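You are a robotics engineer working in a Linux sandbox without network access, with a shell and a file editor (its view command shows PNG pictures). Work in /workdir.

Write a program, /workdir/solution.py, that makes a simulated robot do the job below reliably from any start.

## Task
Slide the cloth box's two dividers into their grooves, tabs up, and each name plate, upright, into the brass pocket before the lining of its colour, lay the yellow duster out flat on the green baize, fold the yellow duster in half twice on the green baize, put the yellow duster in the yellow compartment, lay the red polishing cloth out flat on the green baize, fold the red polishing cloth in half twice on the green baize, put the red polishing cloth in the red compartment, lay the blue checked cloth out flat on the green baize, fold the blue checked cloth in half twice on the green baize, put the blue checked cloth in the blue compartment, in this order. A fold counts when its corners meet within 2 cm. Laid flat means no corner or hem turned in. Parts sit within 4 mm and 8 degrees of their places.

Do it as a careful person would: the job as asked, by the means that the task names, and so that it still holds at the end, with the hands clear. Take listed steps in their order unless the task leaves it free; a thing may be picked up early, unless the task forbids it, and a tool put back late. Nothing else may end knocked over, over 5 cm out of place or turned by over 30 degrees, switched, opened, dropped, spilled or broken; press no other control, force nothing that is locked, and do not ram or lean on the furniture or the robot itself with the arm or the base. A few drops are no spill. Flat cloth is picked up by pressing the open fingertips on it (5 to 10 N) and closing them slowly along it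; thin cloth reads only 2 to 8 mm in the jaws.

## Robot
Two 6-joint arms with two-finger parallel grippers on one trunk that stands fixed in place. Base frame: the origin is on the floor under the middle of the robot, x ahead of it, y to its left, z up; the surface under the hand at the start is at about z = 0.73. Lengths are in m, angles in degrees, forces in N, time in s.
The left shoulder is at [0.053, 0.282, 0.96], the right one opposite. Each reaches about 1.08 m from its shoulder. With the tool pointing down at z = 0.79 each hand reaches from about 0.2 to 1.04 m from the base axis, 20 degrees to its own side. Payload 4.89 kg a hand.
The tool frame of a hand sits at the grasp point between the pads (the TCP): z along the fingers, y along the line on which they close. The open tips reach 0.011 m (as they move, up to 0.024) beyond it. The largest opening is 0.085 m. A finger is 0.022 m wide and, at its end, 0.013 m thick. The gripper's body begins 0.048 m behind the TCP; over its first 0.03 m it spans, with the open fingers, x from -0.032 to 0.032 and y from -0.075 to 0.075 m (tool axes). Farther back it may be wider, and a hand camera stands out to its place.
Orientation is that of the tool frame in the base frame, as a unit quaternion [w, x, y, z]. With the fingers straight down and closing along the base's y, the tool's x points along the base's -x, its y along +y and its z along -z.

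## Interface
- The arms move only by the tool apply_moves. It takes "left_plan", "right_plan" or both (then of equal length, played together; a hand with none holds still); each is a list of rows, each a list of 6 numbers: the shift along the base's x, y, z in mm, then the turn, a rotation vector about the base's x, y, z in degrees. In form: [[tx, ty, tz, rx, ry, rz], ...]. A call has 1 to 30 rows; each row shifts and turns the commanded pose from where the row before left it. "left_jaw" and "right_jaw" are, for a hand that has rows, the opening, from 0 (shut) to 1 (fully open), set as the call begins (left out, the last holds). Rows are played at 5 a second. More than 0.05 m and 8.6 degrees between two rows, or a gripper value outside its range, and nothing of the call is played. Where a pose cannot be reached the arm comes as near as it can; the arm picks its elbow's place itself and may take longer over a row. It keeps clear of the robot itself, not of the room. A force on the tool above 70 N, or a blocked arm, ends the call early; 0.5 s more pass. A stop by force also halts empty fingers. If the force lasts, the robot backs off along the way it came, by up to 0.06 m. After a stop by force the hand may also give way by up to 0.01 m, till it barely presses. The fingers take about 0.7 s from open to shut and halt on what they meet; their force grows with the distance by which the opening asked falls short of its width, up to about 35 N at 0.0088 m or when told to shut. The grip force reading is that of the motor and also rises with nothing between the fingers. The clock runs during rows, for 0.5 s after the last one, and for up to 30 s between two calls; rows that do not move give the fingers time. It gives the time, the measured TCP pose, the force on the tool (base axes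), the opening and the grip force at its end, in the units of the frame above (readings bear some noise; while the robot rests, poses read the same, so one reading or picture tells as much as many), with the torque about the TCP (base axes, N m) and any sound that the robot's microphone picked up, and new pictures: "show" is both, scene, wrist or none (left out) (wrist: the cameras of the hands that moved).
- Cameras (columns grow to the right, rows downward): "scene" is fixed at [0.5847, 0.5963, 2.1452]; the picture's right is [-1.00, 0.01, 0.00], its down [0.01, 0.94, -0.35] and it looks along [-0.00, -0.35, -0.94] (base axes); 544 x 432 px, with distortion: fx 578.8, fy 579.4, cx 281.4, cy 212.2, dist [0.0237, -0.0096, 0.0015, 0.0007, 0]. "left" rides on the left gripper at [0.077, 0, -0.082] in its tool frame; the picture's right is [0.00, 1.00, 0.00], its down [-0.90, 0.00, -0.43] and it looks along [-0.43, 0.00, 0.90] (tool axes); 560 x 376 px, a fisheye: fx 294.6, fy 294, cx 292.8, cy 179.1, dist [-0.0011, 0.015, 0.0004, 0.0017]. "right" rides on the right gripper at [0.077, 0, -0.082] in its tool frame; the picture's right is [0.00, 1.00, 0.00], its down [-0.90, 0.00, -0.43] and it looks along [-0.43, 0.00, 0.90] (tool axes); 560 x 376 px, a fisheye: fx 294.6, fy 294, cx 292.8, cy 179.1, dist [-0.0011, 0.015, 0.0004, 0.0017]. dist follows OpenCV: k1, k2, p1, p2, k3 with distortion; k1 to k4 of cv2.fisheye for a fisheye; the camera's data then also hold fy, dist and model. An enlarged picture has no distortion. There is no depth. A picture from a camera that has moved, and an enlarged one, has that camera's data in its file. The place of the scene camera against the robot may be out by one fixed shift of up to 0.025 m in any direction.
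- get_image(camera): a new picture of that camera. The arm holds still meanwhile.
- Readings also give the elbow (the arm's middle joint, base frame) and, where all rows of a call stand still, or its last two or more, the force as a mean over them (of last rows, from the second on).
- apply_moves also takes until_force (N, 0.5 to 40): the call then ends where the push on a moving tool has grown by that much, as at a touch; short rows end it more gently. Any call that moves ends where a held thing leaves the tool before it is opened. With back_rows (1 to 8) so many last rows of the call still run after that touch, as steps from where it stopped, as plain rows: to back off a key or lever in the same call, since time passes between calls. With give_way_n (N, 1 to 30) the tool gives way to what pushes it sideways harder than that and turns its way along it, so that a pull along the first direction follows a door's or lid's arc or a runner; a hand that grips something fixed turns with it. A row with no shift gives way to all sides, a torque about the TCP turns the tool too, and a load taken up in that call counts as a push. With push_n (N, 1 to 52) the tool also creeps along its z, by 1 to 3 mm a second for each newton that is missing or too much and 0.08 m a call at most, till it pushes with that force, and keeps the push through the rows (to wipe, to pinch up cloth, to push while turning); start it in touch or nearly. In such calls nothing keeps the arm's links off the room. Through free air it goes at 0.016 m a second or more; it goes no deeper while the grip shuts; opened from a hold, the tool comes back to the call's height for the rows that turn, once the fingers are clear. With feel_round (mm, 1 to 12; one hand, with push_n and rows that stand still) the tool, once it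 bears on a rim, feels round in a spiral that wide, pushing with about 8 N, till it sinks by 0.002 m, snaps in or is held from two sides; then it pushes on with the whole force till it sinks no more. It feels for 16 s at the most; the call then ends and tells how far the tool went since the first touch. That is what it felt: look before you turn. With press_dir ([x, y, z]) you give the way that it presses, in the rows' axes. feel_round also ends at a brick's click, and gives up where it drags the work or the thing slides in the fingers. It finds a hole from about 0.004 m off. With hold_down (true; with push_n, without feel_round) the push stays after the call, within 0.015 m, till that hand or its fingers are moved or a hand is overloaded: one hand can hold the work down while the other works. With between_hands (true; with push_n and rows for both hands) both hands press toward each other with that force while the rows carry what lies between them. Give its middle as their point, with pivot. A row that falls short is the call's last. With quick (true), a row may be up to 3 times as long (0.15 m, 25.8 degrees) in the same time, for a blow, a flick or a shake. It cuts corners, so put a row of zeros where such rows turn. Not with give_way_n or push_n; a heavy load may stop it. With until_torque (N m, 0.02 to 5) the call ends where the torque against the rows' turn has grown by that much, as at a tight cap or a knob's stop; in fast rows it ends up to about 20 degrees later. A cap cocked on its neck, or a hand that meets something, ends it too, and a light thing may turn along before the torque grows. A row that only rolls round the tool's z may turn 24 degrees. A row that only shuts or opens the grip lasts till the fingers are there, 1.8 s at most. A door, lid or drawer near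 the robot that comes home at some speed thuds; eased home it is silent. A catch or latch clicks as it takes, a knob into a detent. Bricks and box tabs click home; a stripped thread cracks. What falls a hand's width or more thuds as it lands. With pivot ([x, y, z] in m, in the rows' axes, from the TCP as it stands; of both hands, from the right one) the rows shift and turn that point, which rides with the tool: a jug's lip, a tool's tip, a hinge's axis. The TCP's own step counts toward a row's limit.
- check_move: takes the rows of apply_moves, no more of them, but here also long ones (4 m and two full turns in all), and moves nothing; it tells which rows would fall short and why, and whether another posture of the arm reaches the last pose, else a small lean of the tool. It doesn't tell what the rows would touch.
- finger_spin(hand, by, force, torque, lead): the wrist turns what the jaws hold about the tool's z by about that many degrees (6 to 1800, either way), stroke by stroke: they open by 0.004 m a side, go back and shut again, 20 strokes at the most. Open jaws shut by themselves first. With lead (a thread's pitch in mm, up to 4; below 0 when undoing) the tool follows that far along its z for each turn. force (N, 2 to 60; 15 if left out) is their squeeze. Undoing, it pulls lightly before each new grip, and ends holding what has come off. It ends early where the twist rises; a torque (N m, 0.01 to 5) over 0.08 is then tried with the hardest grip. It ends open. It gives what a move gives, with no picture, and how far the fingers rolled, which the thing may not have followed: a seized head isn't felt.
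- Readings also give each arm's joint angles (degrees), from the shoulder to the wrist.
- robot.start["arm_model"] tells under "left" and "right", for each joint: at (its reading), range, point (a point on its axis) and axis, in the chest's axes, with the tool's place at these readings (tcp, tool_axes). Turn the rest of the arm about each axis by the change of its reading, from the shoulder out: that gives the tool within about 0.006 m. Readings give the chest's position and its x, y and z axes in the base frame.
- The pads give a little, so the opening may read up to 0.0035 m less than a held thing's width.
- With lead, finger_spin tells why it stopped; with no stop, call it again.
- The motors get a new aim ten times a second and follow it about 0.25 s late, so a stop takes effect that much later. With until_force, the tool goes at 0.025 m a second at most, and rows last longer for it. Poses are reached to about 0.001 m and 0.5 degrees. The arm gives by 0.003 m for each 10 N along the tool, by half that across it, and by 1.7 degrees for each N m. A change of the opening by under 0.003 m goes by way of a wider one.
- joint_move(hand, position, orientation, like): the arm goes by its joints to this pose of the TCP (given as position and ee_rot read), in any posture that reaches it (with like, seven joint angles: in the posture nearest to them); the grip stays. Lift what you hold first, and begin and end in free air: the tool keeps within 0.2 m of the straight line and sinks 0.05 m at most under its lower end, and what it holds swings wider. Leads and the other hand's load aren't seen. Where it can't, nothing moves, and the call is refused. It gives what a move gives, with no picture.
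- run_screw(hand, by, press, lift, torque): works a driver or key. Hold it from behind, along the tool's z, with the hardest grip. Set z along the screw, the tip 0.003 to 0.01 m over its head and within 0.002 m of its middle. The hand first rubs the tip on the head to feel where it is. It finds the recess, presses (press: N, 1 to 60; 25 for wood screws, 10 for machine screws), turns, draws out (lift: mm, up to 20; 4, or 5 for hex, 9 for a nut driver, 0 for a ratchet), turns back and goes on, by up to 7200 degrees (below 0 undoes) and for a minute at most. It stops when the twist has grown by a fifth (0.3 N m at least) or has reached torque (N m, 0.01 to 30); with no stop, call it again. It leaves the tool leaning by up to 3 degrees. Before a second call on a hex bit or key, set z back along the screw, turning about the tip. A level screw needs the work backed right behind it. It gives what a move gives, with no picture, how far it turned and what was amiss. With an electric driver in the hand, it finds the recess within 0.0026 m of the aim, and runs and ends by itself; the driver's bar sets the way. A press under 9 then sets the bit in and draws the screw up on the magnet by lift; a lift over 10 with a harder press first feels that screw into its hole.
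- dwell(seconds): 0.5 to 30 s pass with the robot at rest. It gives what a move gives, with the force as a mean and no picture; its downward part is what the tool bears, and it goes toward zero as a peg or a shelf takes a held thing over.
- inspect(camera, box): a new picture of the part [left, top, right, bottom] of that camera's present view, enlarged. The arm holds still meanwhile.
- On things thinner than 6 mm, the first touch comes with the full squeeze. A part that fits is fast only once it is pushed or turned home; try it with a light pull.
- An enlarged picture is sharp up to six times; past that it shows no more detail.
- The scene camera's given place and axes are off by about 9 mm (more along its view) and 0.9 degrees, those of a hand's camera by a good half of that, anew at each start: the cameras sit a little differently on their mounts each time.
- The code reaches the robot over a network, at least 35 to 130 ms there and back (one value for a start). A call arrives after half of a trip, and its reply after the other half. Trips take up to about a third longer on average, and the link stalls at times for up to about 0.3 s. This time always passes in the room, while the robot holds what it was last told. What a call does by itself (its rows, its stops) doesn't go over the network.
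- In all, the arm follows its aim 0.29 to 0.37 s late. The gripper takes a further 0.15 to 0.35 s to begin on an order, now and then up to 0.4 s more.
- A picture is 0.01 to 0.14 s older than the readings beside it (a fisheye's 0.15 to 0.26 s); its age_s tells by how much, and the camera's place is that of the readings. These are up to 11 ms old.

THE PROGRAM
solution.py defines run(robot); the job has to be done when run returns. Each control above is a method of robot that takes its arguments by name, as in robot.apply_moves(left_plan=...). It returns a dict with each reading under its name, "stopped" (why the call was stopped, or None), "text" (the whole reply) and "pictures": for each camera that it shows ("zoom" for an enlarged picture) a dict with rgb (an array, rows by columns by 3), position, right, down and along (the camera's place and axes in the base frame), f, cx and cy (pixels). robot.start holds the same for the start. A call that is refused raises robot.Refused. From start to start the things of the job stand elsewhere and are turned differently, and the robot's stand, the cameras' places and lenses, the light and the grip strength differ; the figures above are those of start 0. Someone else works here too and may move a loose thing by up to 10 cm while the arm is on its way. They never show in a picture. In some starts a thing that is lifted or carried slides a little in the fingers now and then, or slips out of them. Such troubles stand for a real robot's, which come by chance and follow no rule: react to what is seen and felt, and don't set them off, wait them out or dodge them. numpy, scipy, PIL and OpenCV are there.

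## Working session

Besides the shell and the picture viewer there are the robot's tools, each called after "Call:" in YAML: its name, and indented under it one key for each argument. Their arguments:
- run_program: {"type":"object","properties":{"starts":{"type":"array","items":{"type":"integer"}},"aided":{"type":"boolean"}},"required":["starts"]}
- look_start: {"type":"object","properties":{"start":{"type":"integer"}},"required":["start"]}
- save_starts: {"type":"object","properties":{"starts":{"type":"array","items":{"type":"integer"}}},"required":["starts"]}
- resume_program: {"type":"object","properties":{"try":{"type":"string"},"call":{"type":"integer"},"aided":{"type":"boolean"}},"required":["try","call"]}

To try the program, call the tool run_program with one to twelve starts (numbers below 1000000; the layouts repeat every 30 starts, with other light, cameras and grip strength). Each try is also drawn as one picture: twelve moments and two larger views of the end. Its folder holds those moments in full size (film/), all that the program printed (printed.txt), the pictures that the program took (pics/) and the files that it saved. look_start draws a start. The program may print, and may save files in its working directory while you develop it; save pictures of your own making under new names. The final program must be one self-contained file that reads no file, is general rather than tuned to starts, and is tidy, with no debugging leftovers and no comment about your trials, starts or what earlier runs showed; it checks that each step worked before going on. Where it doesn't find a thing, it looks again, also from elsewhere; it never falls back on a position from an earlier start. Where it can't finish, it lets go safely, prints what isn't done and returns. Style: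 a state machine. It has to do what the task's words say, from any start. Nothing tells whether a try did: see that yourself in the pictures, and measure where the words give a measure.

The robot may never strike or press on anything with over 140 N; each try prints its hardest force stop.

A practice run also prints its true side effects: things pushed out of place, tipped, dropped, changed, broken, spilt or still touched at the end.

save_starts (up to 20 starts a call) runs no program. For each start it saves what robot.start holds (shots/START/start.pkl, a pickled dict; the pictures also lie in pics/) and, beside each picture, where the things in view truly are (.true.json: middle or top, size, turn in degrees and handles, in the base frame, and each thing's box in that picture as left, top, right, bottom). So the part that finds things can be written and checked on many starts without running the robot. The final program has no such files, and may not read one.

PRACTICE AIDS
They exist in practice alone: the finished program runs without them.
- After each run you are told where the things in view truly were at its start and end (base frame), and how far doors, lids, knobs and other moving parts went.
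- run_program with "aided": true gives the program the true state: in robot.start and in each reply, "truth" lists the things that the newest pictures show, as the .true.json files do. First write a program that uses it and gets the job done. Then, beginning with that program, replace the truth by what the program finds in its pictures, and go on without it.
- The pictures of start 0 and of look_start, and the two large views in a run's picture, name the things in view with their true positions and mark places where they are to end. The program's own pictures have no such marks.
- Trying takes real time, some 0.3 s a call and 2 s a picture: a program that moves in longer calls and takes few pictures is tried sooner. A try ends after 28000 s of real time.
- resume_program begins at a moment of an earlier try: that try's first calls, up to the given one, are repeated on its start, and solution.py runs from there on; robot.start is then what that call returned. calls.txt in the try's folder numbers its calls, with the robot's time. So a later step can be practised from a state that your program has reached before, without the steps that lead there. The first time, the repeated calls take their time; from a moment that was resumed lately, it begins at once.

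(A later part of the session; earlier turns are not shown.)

View /workdir/v/s.png

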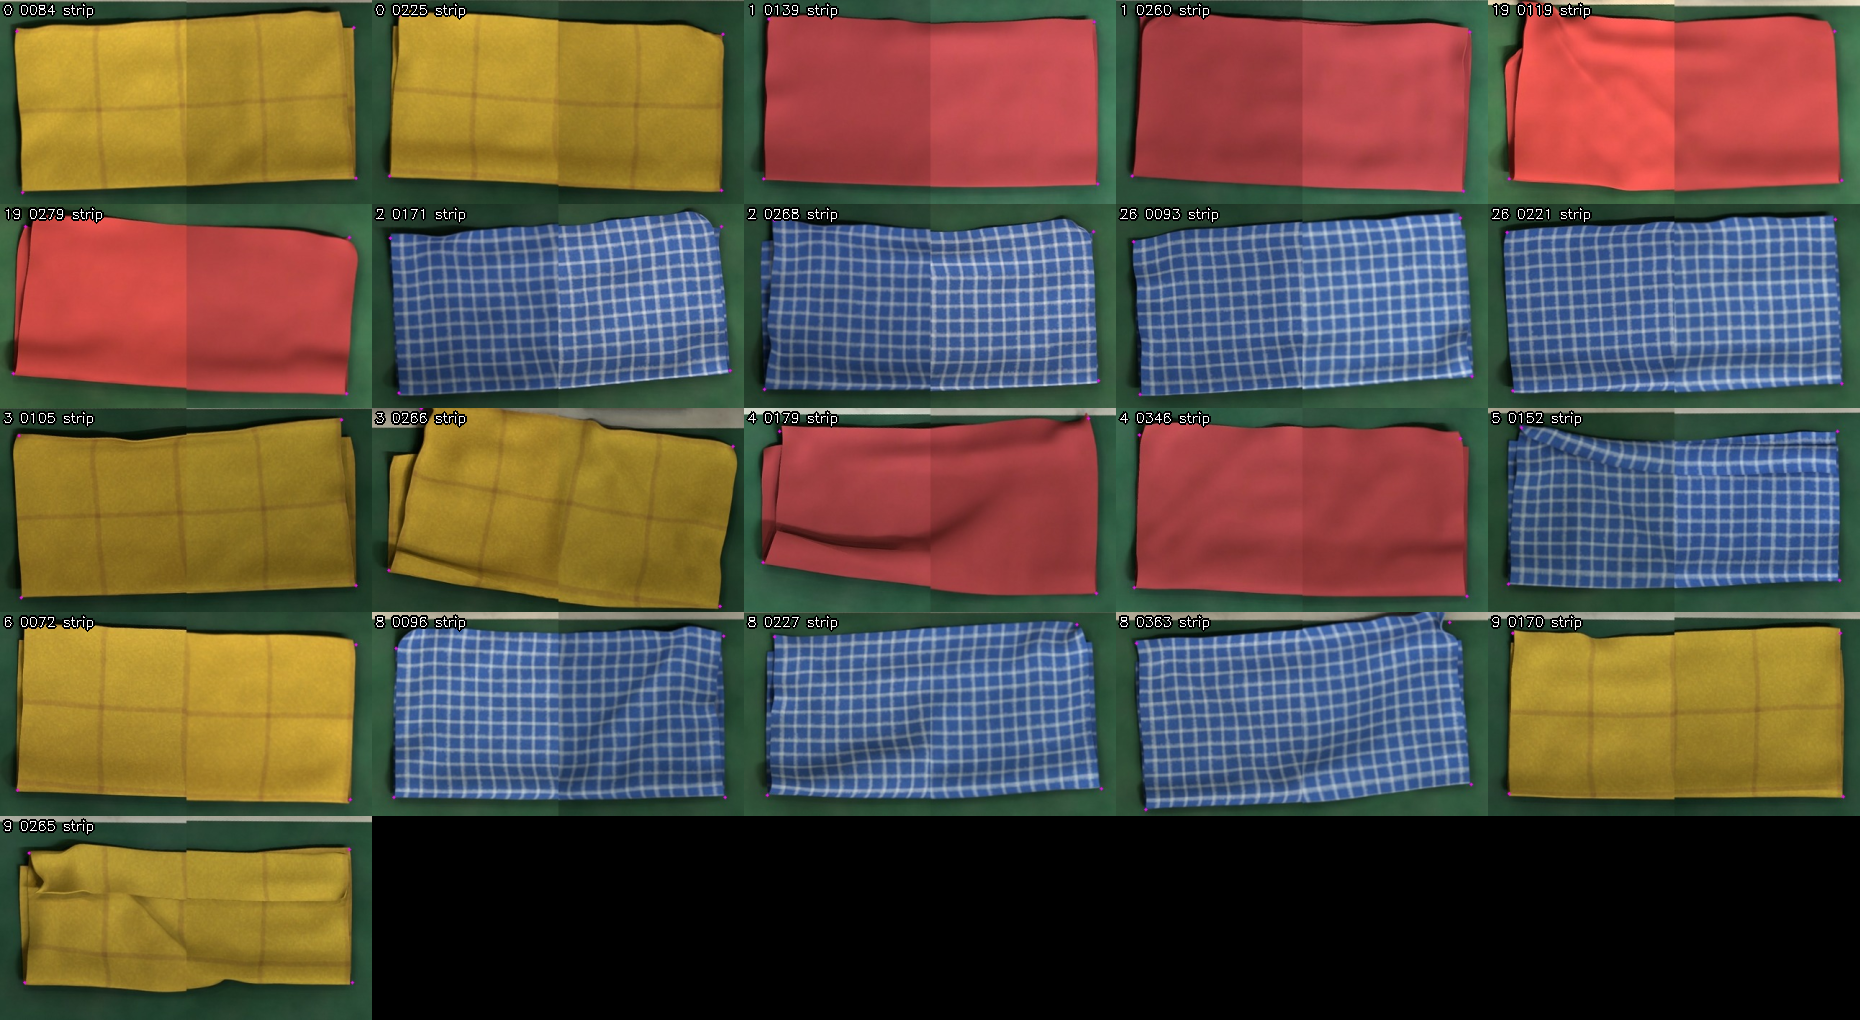

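View /workdir/v/p.png

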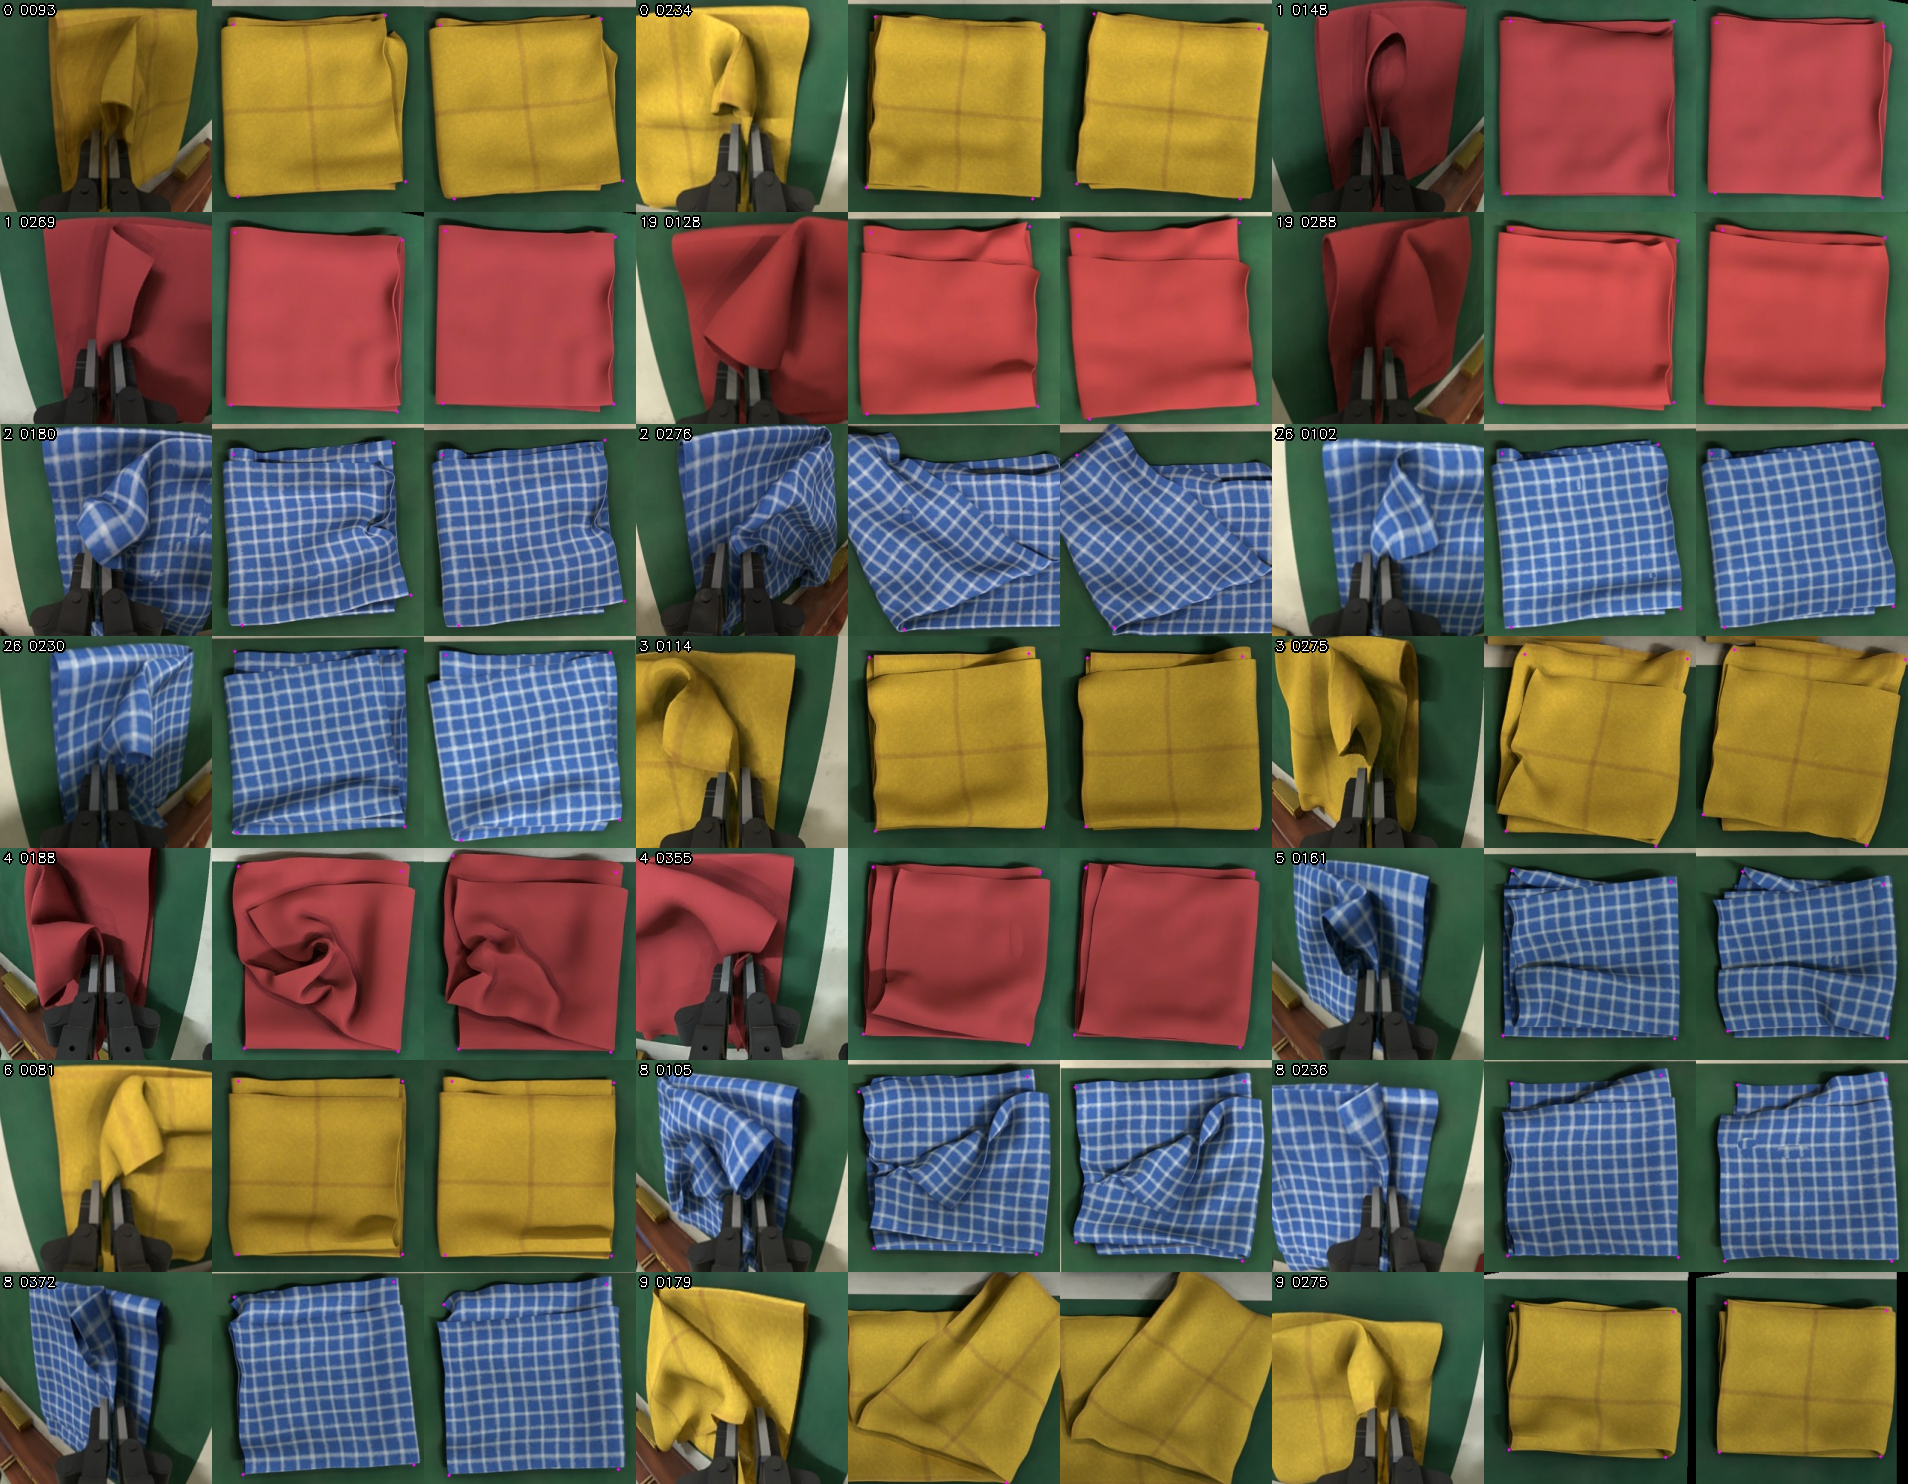

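```bash
cd /workdir; wc -l src/*.py exp/*.py dev/*.py | tail -50; cat src/a_geometry.py
```

```text
   149 src/c_table.py
   103 src/e_outline.py
   223 src/f_pair.py
   204 src/g_cloth.py
   123 exp/cl.py
    61 exp/cm.py
   163 exp/common.py
     5 exp/e1.py
    46 exp/e10.py
    15 exp/e11.py
    52 exp/e12.py
    79 exp/e13.py
    80 exp/e14.py
   128 exp/e15.py
    72 exp/e16.py
    35 exp/e17.py
    16 exp/e2.py
    20 exp/e3.py
    17 exp/e4.py
    13 exp/e5.py
    13 exp/e6.py
    22 exp/e7.py
    35 exp/e8.py
    73 exp/e9.py
    57 dev/dbg.py
    37 dev/fake.py
    12 dev/fl.py
    20 dev/lay.py
  1316 dev/lib.py
     8 dev/m3.py
     6 dev/ms.py
    15 dev/t_arm.py
    11 dev/t_arm2.py
    15 dev/t_c.py
    26 dev/t_cal.py
    30 dev/t_cal2.py
    23 dev/t_cloth.py
    25 dev/t_col.py
    16 dev/t_fold.py
    22 dev/t_land.py
    22 dev/t_m2.py
    10 dev/t_m3.py
    27 dev/t_meas.py
    16 dev/t_o.py
    22 dev/t_prof.py
     6 dev/vw.py
    13 dev/vz.py
    13 dev/vz2.py
    67 dev/xl.py
  4208 total
from collections import namedtuple
from functools import lru_cache
from itertools import combinations, product, takewhile
from math import atan2, cos, degrees, hypot, radians, sin

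import cv2
import numpy as np
from scipy.optimize import least_squares
from scipy.spatial.transform import Rotation

HANDS = ("left", "right")
OTHER = {"left": "right", "right": "left"}
SIDE = {"left": 1.0, "right": -1.0}
UP = np.array([0.0, 0.0, 1.0])
GAMMA = 2.2


class Trouble(Exception):
    """A step did not work and cannot go on as planned."""


# ---------------------------------------------------------------- geometry

def unit(v):
    return np.asarray(v, float) / max(hypot(*v), 1e-12)


def cross(a, b):
    return np.array([a[1] * b[2] - a[2] * b[1], a[2] * b[0] - a[0] * b[2], a[0] * b[1] - a[1] * b[0]])


def at(xy, z):
    return np.array([xy[0], xy[1], z], float)


def heading(v):
    return degrees(atan2(v[1], v[0]))


def toward(angle):
    return np.array([cos(radians(angle)), sin(radians(angle))])


def wrap(angle, period=360.0):
    return (angle + period / 2) % period - period / 2


def across(v):
    return np.array([-v[1], v[0]])


def turn(vector):
    """The matrix of a rotation vector in degrees."""
    return cv2.Rodrigues(np.radians(np.asarray(vector, float)))[0]


def turn_between(a, b):
    """The rotation vector, in degrees about the base axes, that takes a to b."""
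    return np.degrees(cv2.Rodrigues(b @ a.T)[0][:, 0])


def pointing(yaw=0.0, lean=0.0, azimuth=0.0):
    """Tool axes: fingers down, turned by yaw, then leaned so that they point toward azimuth."""
    axis = -across(toward(azimuth))
    return turn(at(axis, 0) * lean) @ turn(UP * yaw) @ np.diag([-1.0, 1.0, -1.0])


class Pose:
    """A rigid placement: axes as the columns of r, origin p."""

    def __init__(self, p, r=None):
        self.p = np.array(p, float)
        self.r = np.eye(3) if r is None else np.array(r, float)

    @staticmethod
    def flat(x, y, z, yaw):
        return Pose([x, y, z], turn(UP * yaw))

    def __call__(self, points):
        return np.asarray(points, float) @ self.r.T + self.p

    def __mul__(self, other):
        return Pose(self(other.p), self.r @ other.r)

    def inverse(self):
        return Pose(-self.r.T @ self.p, self.r.T)

    def shifted(self, by):
        return Pose(self.p + np.asarray(by, float), self.r)

    def nudged(self, six):
        """Shifted (mm) and turned (degrees) along and about its own axes."""
        return self * Pose(np.asarray(six[:3]) / 1000, turn(six[3:]))

    @property
    def yaw(self):
        return heading(self.r[:, 0])


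def rectangle(half_x, half_y, z=0.0, middle=(0.0, 0.0)):
    """Corners, counter-clockwise."""
    return np.array([[middle[0] + a * half_x, middle[1] + b * half_y, z]
                     for a, b in ((1, 1), (-1, 1), (-1, -1), (1, -1))])


def sides(corners):
    return [(corners[k], corners[(k + 1) % len(corners)]) for k in range(len(corners))]


# ---------------------------------------------------------------- pictures

def sample(image, pixels):
    """Bilinear samples of an image at an array of (column, row) positions."""
    shape = pixels.shape[:-1]
    flat = np.ascontiguousarray(pixels, np.float32).reshape(-1, 2)
    count = len(flat)
    flat = np.vstack([flat, np.zeros((-count % 1024, 2), np.float32)]).reshape(-1, 1024, 2)
    out = cv2.remap(image, flat, None, cv2.INTER_LINEAR, borderMode=cv2.BORDER_CONSTANT)
    return out.reshape((-1,) + image.shape[2:])[:count].reshape(shape + image.shape[2:])


class View:
    """A picture with its camera.

    mount is the correction of the camera's given place; grip is the pose and the opening
    of the hand that carries it.
    """

    def __init__(self, camera, picture, mount=np.zeros(6), grip=None):
        self.camera, self.grip = camera, grip
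        self.rgb = picture["rgb"].astype(np.float32)
        self.size = np.array(self.rgb.shape[1::-1])
        axes = np.column_stack([picture["right"], picture["down"], picture["along"]])
        self.given = Pose(picture["position"], Rotation.from_matrix(axes).as_matrix())
        self.focal = np.array([picture["f"], picture.get("fy", picture["f"])])
        self.centre = np.array([picture["cx"], picture["cy"]]) - 0.5
        self.model = picture.get("model")
        self.dist = picture.get("dist")
        self.pose = self.given.nudged(mount)

    def project(self, points, pose=None):
        c = (pose or self.pose).inverse()(points)
        if self.model == "fisheye":
            r = np.maximum(np.hypot(c[..., 0], c[..., 1]), 1e-9)
            angle = np.arctan2(r, c[..., 2])
            xy = c[..., :2] * (self._bent(np.minimum(angle, 1.5)) / r)[..., None]
        else:
            xy = c[..., :2] / np.maximum(c[..., 2:], 1e-3)
            if self.model:
                xy = self._distorted(np.clip(xy, -1.5, 1.5))
        return xy * self.focal + self.centre

    def _bent(self, angle):
        return angle * (1 + sum(k * angle ** (2 * n + 2) for n, k in enumerate(self.dist)))

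    def _distorted(self, xy):
        k1, k2, p1, p2, k3 = self.dist
        x, y = xy[..., 0], xy[..., 1]
        s = x * x + y * y
        g = 1 + s * (k1 + s * (k2 + s * k3))
        return np.stack([x * g + 2 * p1 * x * y + p2 * (s + 2 * x * x),
                         y * g + p1 * (s + 2 * y * y) + 2 * p2 * x * y], -1)

    def rays(self, pixels):
        seen = (np.asarray(pixels, float) - self.centre) / self.focal
        if self.model == "fisheye":
            r = np.maximum(np.linalg.norm(seen, axis=-1, keepdims=True), 1e-9)
            angle = r.copy()
            for _ in range(6):
                angle -= (self._bent(angle) - r) * angle / self._bent(angle)
            d = np.concatenate([seen / r * np.sin(angle), np.cos(angle)], -1)
        else:
            xy = seen.copy()
            for _ in range(6 if self.model else 0):
                xy -= self._distorted(xy) - seen
            d = np.concatenate([xy, np.ones_like(xy[..., :1])], -1)
            d /= np.linalg.norm(d, axis=-1, keepdims=True)
        return d @ self.pose.r.T

    def on_level(self, pixels, z):
        """Where the pixels' rays meet the level plane at z."""
        d = self.rays(pixels)
        return self.pose.p + d * ((z - self.pose.p[2]) / np.minimum(d[..., 2:], -1e-6))

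    def shows(self, pixels, margin=1.0):
        return np.all((pixels >= margin) & (pixels <= self.size - 1 - margin), axis=-1)

    def sees(self, points):
        """Which points are in the picture and not behind the hand's own fingers."""
        shown = self.shows(self.project(points), 2)
        if self.grip is None:
            return shown
        pose, opening = self.grip
        eye = pose.inverse()(self.pose.p)
        way = pose.inverse()(points) - eye
        front, back = (eye + way * (x - eye[0]) / np.minimum(way[..., :1], -1e-6) for x in (0.02, -0.014))
        between_pads = np.abs(back[..., 1]) < opening / 2 - 0.005
        beside = np.abs(front[..., 1]) > opening / 2 + np.where(front[..., 2] > -0.008, 0.02, 0.036)
        return shown & ((between_pads | beside) & (front[..., 2] > -0.03) | (front[..., 2] > tip_reach(opening) - 0.002))

    def colours(self, points):
        """The colours seen at points of the room; black where they are out of the picture."""
        pixels = self.project(points)
        return sample(self.rgb, pixels) * self.shows(pixels)[..., None]


class Plan:
    """A grid of square cells on a level plane; rows run along x and columns along y."""

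    def __init__(self, low, high, z, cell):
        self.low, self.cell = np.array(low, float), cell
        self.shape = tuple(np.round((np.array(high) - self.low) / cell).astype(int))
        rows, columns = np.indices(self.shape)
        self.points = np.dstack([self.low[0] + rows * cell, self.low[1] + columns * cell,
                                 np.full(self.shape, float(z))])

    def place(self, pixels):
        return self.low + np.asarray(pixels, float)[..., ::-1] * self.cell

    def pixel(self, points):
        return ((np.asarray(points, float)[..., :2] - self.low) / self.cell)[..., ::-1]

    def region(self, polygon):
        mask = np.zeros(self.shape, np.uint8)
        cv2.fillPoly(mask, [np.round(self.pixel(polygon) * 16).astype(np.int32)], 1, shift=4)
        return mask > 0


def hue_saturation_value(rgb):
    hsv = cv2.cvtColor(np.ascontiguousarray(rgb, np.float32).reshape(-1, 1, 3) / 255, cv2.COLOR_RGB2HSV)
    return [hsv[..., k].reshape(rgb.shape[:-1]) for k in range(3)]


# Middle of the hue, its spread, and the least saturation.
HUES = {"green": (138, 38, 0.26), "yellow": (45, 13, 0.60), "red": (358, 11, 0.52),
        "blue": (218, 24, 0.20), "oak": (32, 10, 0.36)}


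def coloured(rgb, colour):
    """Which of the samples have the named colour; "pale" is the table top or a label."""
    hue, saturation, value = hue_saturation_value(rgb)
    if colour == "pale":
        return (saturation < 0.36) & (value > 0.27)
    middle, spread, least = HUES[colour]
    return (np.abs(wrap(hue - middle)) < spread) & (saturation > least) & (value > 0.08)


def biggest_patch(mask):
    count, labels, stats, _ = cv2.connectedComponentsWithStats(mask.astype(np.uint8))
    if count < 2:
        return np.zeros(mask.shape, bool)
    return labels == 1 + np.argmax(stats[1:, cv2.CC_STAT_AREA])


def morph(mask, how, size):
    disc = cv2.getStructuringElement(cv2.MORPH_ELLIPSE, (size, size))
    return cv2.morphologyEx(mask.astype(np.uint8), how, disc) > 0


def trace_edge(view, a, b, reach, test, spacing=4.0):
    """Find the edge that is expected from a to b, at most reach pixels to either side.

    test(colours on the left, colours on the right) tells where a step is of the right
    kind, left and right as seen in the picture when going from a to b. Gives the shares
    along the edge at which it was found, the pixels, and the picture's normals there.
    """
    coarse = view.project(a + np.linspace(0, 1, 9)[:, None] * (b - a))
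    count = int(np.clip(np.linalg.norm(np.diff(coarse, axis=0), axis=1).sum() / spacing, 3, 80))
    share = (np.arange(count) + 0.5) / count
    points = a + share[:, None] * (b - a)
    pixels = view.project(points)
    along = view.project(points + 1e-3 * (b - a)) - pixels
    along /= np.maximum(np.linalg.norm(along, axis=1, keepdims=True), 1e-9)
    normal = np.column_stack([-along[:, 1], along[:, 0]])
    offsets = np.arange(-np.ceil(reach) - 3.5, np.ceil(reach) + 3.6, 0.5)
    lines = pixels[:, None] + offsets[:, None] * normal[:, None]
    profile = sum(sample(view.rgb, lines + k * along[:, None]) for k in (-1.0, 0.0, 1.0)) / 3
    inner = np.arange(7, len(offsets) - 7)
    before, after = profile[:, inner - 6], profile[:, inner + 6]
    step = np.linalg.norm(profile[:, inner + 2] - profile[:, inner - 2], axis=-1)
    visible = view.shows(lines[:, inner - 7], 2) & view.shows(lines[:, inner + 7], 2)
    best = np.argmax(step * (test(before, after) & visible), axis=1)
    k = np.arange(count)
    good = (test(before, after) & visible)[k, best] & (step[k, best] > 10)
    left, right = before[k, best] ** GAMMA, after[k, best] ** GAMMA
    window = profile[k[:, None], inner[best][:, None] + np.arange(-5, 6)] ** GAMMA
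    blend = np.einsum("nkc,nc->nk", window - left[:, None], right - left)
    blend /= np.maximum(np.sum((right - left) ** 2, axis=1), 1.0)[:, None]
    where = offsets[inner[best]] + 0.5 * (5.5 - np.clip(blend, 0, 1).sum(axis=1))
    return share[good], (pixels + where[:, None] * normal)[good], normal[good]


def fit_edges(views, edges, start, sigma, reaches, cameras=None):
    """Fit a model's numbers so that its edges lie on those in the pictures.

    edges(numbers) lists (a, b, test); sigma is how far each number may stray from start;
    reaches are the search widths of the passes, in metres; cameras(numbers, view), if
    given, is the pose of a view's camera. Gives the numbers and, for each edge, the
    number of pixels that agree with them.
    """
    start, sigma = np.array(start, float), np.array(sigma, float)
    numbers = start.copy()
    support = np.zeros(len(edges(numbers)))
    for reach in reaches:
        found = []
        for view in views:
            if cameras:
                view.pose = cameras(numbers, view)
            parts = []
            for index, (a, b, test) in enumerate(edges(numbers)):
                width = reach * view.focal[0] / np.linalg.norm((a + b) / 2 - view.pose.p)
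                share, pixels, normal = trace_edge(view, a, b, max(width, 1.5), test)
                parts.append(np.column_stack([np.full(len(share), index), share, pixels, normal]))
            found.append(np.vstack(parts))

        def misses(scaled):
            trial = start + scaled * sigma
            ends = np.array([edge[:2] for edge in edges(trial)])
            out = []
            for view, rows in zip(views, found):
                a, b = ends[rows[:, 0].astype(int)].transpose(1, 0, 2)
                seen = view.project(a + rows[:, 1:2] * (b - a), cameras(trial, view) if cameras else None)
                out.append(np.sum((seen - rows[:, 2:4]) * rows[:, 4:6], axis=1))
            return np.concatenate(out + [0.4 * scaled])

        scaled = least_squares(misses, (numbers - start) / sigma, loss="soft_l1", f_scale=0.4, max_nfev=25).x
        scaled = least_squares(misses, scaled, loss="cauchy", f_scale=0.6, max_nfev=15).x
        numbers = start + scaled * sigma
        indices = np.vstack(found)[:, 0].astype(int)
        support = np.bincount(indices, np.abs(misses(scaled)[:len(indices)]) < 1.0, len(support))
        fit_edges.last = (found, misses(scaled)[:len(indices)])  #DBG
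    if cameras:
        for view in views:
            view.pose = cameras(numbers, view)
    return numbers, support


def between(left, right):
    """An edge test for two named colours."""
    return lambda a, b: coloured(a, left) & coloured(b, right)
```

```bash
cd /workdir; cat src/b_robot.py
```

```text
# ---------------------------------------------------------------- the arms

WIDEST = 0.085
CAMERA = np.array([0.077, 0.0, -0.082])
HAND_BALLS = np.array([[0, 0.03, 0.005, 0.02], [0, -0.03, 0.005, 0.02], [0, 0.04, -0.04, 0.027],
                       [0, -0.04, -0.04, 0.027], [0, 0.03, -0.075, 0.036], [0, -0.03, -0.075, 0.036],
                       [0.082, 0, -0.092, 0.028], [-0.045, 0, -0.11, 0.024], [0, 0, -0.115, 0.045],
                       [0, 0, -0.16, 0.046], [0, 0, -0.2, 0.05], [0, 0, -0.26, 0.05]])
CHAIN = np.vstack([np.linspace(a, b, n) for a, b, n in zip(np.eye(4), np.eye(4)[1:], (4, 5, 11))])


def tip_reach(opening):
    """How far the fingertips stand beyond the TCP at this opening."""
    return np.sqrt(0.057 ** 2 - (opening / 2 - 0.005) ** 2) - 0.0325


@lru_cache(maxsize=64)
def hand_points(opening):
    """Points on the outside of the fingers, the gripper's body and the camera, in the tool's frame."""
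    tip, half = tip_reach(opening), opening / 2
    profile = np.array([[half, tip], [half + 0.013, tip], [half + 0.015, tip - 0.033],
                        [half + 0.036, tip - 0.052], [0.066 + 0.1 * opening, -0.075]])
    line = np.vstack([np.linspace(a, b, n, endpoint=False) for a, b, n in zip(profile, profile[1:], (2, 4, 3, 6))])
    fingers = [(x * (1 + 12 * (tip - z)), side * y, z) for x in (-0.011, 0, 0.011) for side in (-1, 1) for y, z in line]
    palm = product((-0.036, 0, 0.036), (-0.024, -0.008, 0.008, 0.024), (-0.049,))
    camera = product((0.055, 0.07, 0.085, 0.104), (-0.024, -0.008, 0.008, 0.024), (-0.07,))
    return np.array([*fingers, *palm, *camera])


def tips_at(point, r, opening):
    """The pose that has the middle of the fingertips over point, and their lowest edge at its height."""
    lowest = 0.011 * abs(r[2, 0]) + (opening / 2 + 0.013) * abs(r[2, 1])
    return Pose(np.asarray(point) - tip_reach(opening) * r[:, 2] + lowest * UP, r)


def swing_and_twist(r):
    """Split tool axes into a lean (rotation vector, degrees) and a yaw before it."""
    axis = cross(-UP, r[:, 2])
    lean = unit(axis) * degrees(atan2(hypot(*axis), -r[2, 2]))
    return lean, heading(-(turn(-lean) @ r)[:, 0])


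class Arm:
    """What one arm can reach, worked out from the robot's own model of it."""

    def __init__(self, model, chest):
        points = np.array(model["point"]) + chest
        pitch = np.array(model["axis"][1])
        tcp = np.array(model["tcp"]) + chest

        def in_plane(v):
            return np.linalg.norm(v - pitch * (v @ pitch))

        self.base = points[0]
        self.offset = (points[5] - points[0]) @ pitch
        self.upper, self.fore = in_plane(points[3] - points[1]), in_plane(points[4] - points[3])
        self.crank = in_plane(points[6] - points[5] - np.array(model["axis"][6])
                              * ((points[6] - points[5]) @ model["axis"][6]))
        self.hand_length = abs((tcp - points[5]) @ model["axis"][6])

    def wrist(self, pose):
        return pose.p - self.hand_length * pose.r[:, 2]

    def heading(self, pose):
        out = (self.wrist(pose) - self.base)[:2]
        return heading(out) - degrees(np.arcsin(self.offset / max(hypot(*out), abs(self.offset))))

    def links(self, pose):
        """The axis of the arm's bending joints, that of the wrist's middle one, and the forearm's end."""
        pitch = at(across(toward(self.heading(pose))), 0)
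        crank = unit(cross(pose.r[:, 2], pitch))
        return pitch, crank, self.wrist(pose) - self.crank * crank - self.offset * pitch

    def slack(self, pose):
        """Room left before a joint's end, in metres; below zero the pose is out of reach."""
        pitch, crank, end = self.links(pose)
        length = np.linalg.norm(end - self.base)
        roll = np.degrees(np.arccos(np.clip(-pose.r[:, 0] @ crank, -1, 1)))
        return min(self.upper + self.fore - 0.012 - length, length - 0.17, (168 - roll) / 500,
                   (0.9 - abs(pose.r[:, 2] @ pitch)) / 4)

    def balls(self, pose):
        """Balls (x, y, z, radius) that fill the hand and the forearm."""
        pitch, crank, end = self.links(pose)
        length = np.linalg.norm(end - self.base)
        along = (end - self.base) / length
        run = (length ** 2 + self.upper ** 2 - self.fore ** 2) / (2 * length)
        elbow = self.base + run * along + np.sqrt(max(self.upper ** 2 - run ** 2, 0)) * cross(along, pitch)
        joints = [self.wrist(pose), end + self.offset * pitch, end, elbow]
        chain = CHAIN @ joints
        return np.vstack([np.column_stack([pose(HAND_BALLS[:, :3]), HAND_BALLS[:, 3]]),
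                          np.column_stack([chain, np.full(len(chain), 0.055)])])

    def yaw(self, pose):
        """The tool's yaw, counted so that equal steps of it do not cross the wrist's stop."""
        ahead = self.heading(pose)
        return ahead + wrap(swing_and_twist(pose.r)[1] - ahead)

    def between(self, a, b, steps):
        """Poses from a to b, both included, in equal steps."""
        ends = [np.r_[pose.p, swing_and_twist(pose.r)[0], self.yaw(pose)] for pose in (a, b)]
        return [Pose(n[:3], turn(n[3:6]) @ pointing(n[6])) for n in np.linspace(*ends, steps + 1)]


class Body:
    """The robot: moves by poses, and takes pictures with corrected cameras."""

    def __init__(self, robot):
        self.robot = robot
        self.readings = robot.start
        chest = np.array(robot.start["chest position"])
        self.arms = {hand: Arm(robot.start["arm_model"][hand], chest) for hand in HANDS}
        self.mounts = {camera: np.zeros(6) for camera in HANDS + ("scene",)}
        self.obstacles = {}
        self.wall = np.inf

    def pose(self, hand):
        w, x, y, z = self.readings[hand + "_ee_rot"]
        return Pose(self.readings[hand + "_position"], Rotation.from_quat([x, y, z, w]).as_matrix())

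    def opening(self, hand):
        return self.readings[hand + "_opening"]

    def is_at(self, hand, pose, distance=0.015, angle=5.0):
        here = self.pose(hand)
        return np.linalg.norm(here.p - pose.p) < distance and np.linalg.norm(turn_between(here.r, pose.r)) < angle

    def force(self, hand):
        return np.array(self.readings.get(hand + "_mean force", self.readings[hand + "_contact_force"]))

    def reaches(self, hand, pose):
        """Whether an arm can take this pose and stay off the wall behind the table."""
        arm = self.arms[hand]
        if arm.slack(pose) <= 0:
            return False
        return pose.p[0] < self.wall - 0.25 or np.max(arm.balls(pose) @ [1, 0, 0, 1]) < self.wall

    def passable(self, paths):
        """Whether the robot itself finds these paths in reach, from where its hands are."""
        rows = self.rows_along(paths, 0.5, 60.0)
        try:
            reply = self.robot.check_move(**{hand + "_plan": np.array(r[:30]).tolist() for hand, r in rows.items()})
        except self.robot.Refused:
            return False
        dbg("check", reply["text"][:150])  #DBG
        return "every row is in reach" in reply["text"]

    def clearance(self, poses):
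        """The gap between the two arms at these poses."""
        a, b = (self.arms[hand].balls(poses[hand]) for hand in HANDS)
        return np.min(np.linalg.norm(a[:, None, :3] - b[:, :3], axis=2) - a[:, None, 3] - b[:, 3])

    def room(self, pose, opening, without=()):
        """The gap between a hand at this pose and the nearest obstacle; these are lists of (pose, half size)."""
        points, gap = pose(hand_points(opening)), np.inf
        for name, blocks in self.obstacles.items():
            for place, half in blocks if name not in without else ():
                out = np.abs((points - place.p) @ place.r) - half
                gap = min(gap, np.min(np.linalg.norm(np.maximum(out, 0), axis=1) + np.minimum(out.max(axis=1), 0)))
        return gap

    def outward(self, hand, point):
        return heading(np.asarray(point)[:2] - self.arms[hand].base[:2])

    def play(self, rows, jaws=None, **options):
        """Play rows for one hand or both; tells whether they ran to their end."""
        count = max(len(r) for r in rows.values())
        rows = {hand: list(r) + [np.zeros(6)] * (count - len(r)) for hand, r in rows.items()}
        orders = {hand + "_jaw": float(np.clip(width / WIDEST, 0, 1)) for hand, width in (jaws or {}).items()}
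        for first in range(0, count, 30):
            plans = {hand + "_plan": [[float(v) for v in row] for row in r[first:first + 30]]
                     for hand, r in rows.items()}
            self.readings = self.robot.apply_moves(**plans, **orders, **options)
            orders = {}
            dbg_call(self, plans, jaws, options)  #DBG
            if self.readings["stopped"]:
                return False
        return True

    def rows_along(self, paths, step, swing):
        """Rows that lead each hand through its poses, the hands keeping step with each other."""
        rows = {hand: [] for hand in paths}
        last = {hand: self.pose(hand) for hand in paths}
        for goals in zip(*paths.values()):
            goals = dict(zip(paths, goals))
            count = 1
            for hand, goal in goals.items():
                marks = self.arms[hand].between(last[hand], goal, 4)
                angle = 4.1 * max(np.linalg.norm(turn_between(a.r, b.r)) for a, b in zip(marks, marks[1:]))
                count = max(count, np.linalg.norm(goal.p - last[hand].p) / step, angle / swing)
            count = int(np.ceil(count))
            for hand, goal in goals.items():
                marks = self.arms[hand].between(last[hand], goal, count)
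                rows[hand] += [np.r_[(b.p - a.p) * 1000, turn_between(a.r, b.r)] for a, b in zip(marks, marks[1:])]
            last = goals
        return rows

    def follow(self, paths, step=0.045, swing=8.0, jaws=None, rest=0, **options):
        """Lead hands through lists of poses; tells whether no stop came in between."""
        rows = self.rows_along(paths, step, swing)
        dbg_goal(self, paths)  #DBG
        for hand in rows:
            rows[hand] += [np.zeros(6)] * rest
        return self.play(rows, jaws, **options)

    def travel(self, paths, **how):
        """Follow paths through free air, and make sure that the hands arrive."""
        done = self.follow(paths, **how)
        for hand, path in paths.items():
            if not (done and self.is_at(hand, path[-1])):
                raise Trouble(f"the {hand} hand did not get where it was sent")

    def hurry(self, paths, **how):
        """Travel briskly, for empty hands well above the table."""
        self.travel(paths, step=0.08, swing=17.0, quick=True, **how)

    def settle(self, goals):
        """Take out what is left between the hands and their goals."""
        for _ in range(2):
            if all(self.is_at(hand, goal, 0.0005, 0.25) for hand, goal in goals.items()):
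                break
            self.follow({hand: [goal] for hand, goal in goals.items()})

    def shift(self, shifts, step=0.045, jaws=None, **options):
        """Shift hands from their commanded places."""
        count = max(1, int(np.ceil(max(np.linalg.norm(s) for s in shifts.values()) / step)))
        return self.play({hand: [np.r_[np.asarray(s) * 1000 / count, 0, 0, 0]] * count
                          for hand, s in shifts.items()}, jaws, **options)

    def stay(self, hands, rows=1, jaw=None, **options):
        jaws = None if jaw is None else {hand: jaw for hand in hands}
        return self.play({hand: [np.zeros(6)] * rows for hand in hands}, jaws, **options)

    def press(self, hands):
        """Bear down with the fingertips on what lies just under them."""
        for _ in range(6):
            if all(self.force(hand)[2] > 3 for hand in hands):
                break
            self.stay(hands, 2, push_n=7)

    def pinch(self, hands):
        """Press the open fingertips down on cloth, and close them along it."""
        self.press(hands)
        self.stay(hands, 2, jaw=0, push_n=7)

    def sweep(self, ways, first, last):
        """Pressing down, go from one opening to another with one finger at rest; ways point to the other finger."""
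        count = int(np.ceil(abs(last - first) / 0.012))
        for opening in np.linspace(first, last, count + 1)[1:]:
            rows = {hand: [np.r_[way * 500 * (last - first) / count, 0, 0, 0, 0], np.zeros(6)] for hand, way in ways.items()}
            self.play(rows, {hand: opening for hand in ways}, push_n=7)

    def holds_cloth(self, hand):
        return self.opening(hand) > 0.0006

    def look(self, camera, box=None):
        if box is None:
            reply = self.robot.get_image(camera=camera)
            _S["truth"] = reply.get("truth")  #DBG
            picture = reply["pictures"][camera]
        else:
            picture = self.robot.inspect(camera=camera, box=[int(v) for v in box])["pictures"]["zoom"]
        grip = (self.pose(camera), self.opening(camera)) if camera in HANDS else None
        dbg_view(camera, picture, self.mounts[camera], grip)  #DBG
        return View(camera, picture, self.mounts[camera], grip)

    def viewpoint(self, hand, target, distance, yaw=0.0, off_axis=15.0, lean=0.0, azimuth=None):
        """A pose from which the hand's camera sees target, off_axis degrees from the fingers' way."""
        sight = turn([0, -off_axis, 0]) @ UP
        away = self.outward(hand, target)
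        for more in range(0, 61, 3):
            r = pointing(yaw, lean, yaw if azimuth is None else azimuth)
            r = turn(at(-across(toward(away)), 0) * more) @ r
            pose = Pose(np.asarray(target) - r @ (distance * sight + CAMERA), r)
            if self.reaches(hand, pose):
                return pose
        raise Trouble(f"the {hand} hand cannot get a view of that place")

    def stance(self, hand, point, yaw=0.0, lean=0.0, azimuth=0.0):
        """A pose with the TCP at point, leaned away from the shoulder no more than it takes."""
        away = at(-across(toward(self.outward(hand, point))), 0)
        for more in range(0, 76, 3):
            pose = Pose(point, turn(away * more) @ pointing(yaw, lean, azimuth))
            if self.reaches(hand, pose):
                return pose
        raise Trouble(f"the {hand} hand cannot reach that place")
```

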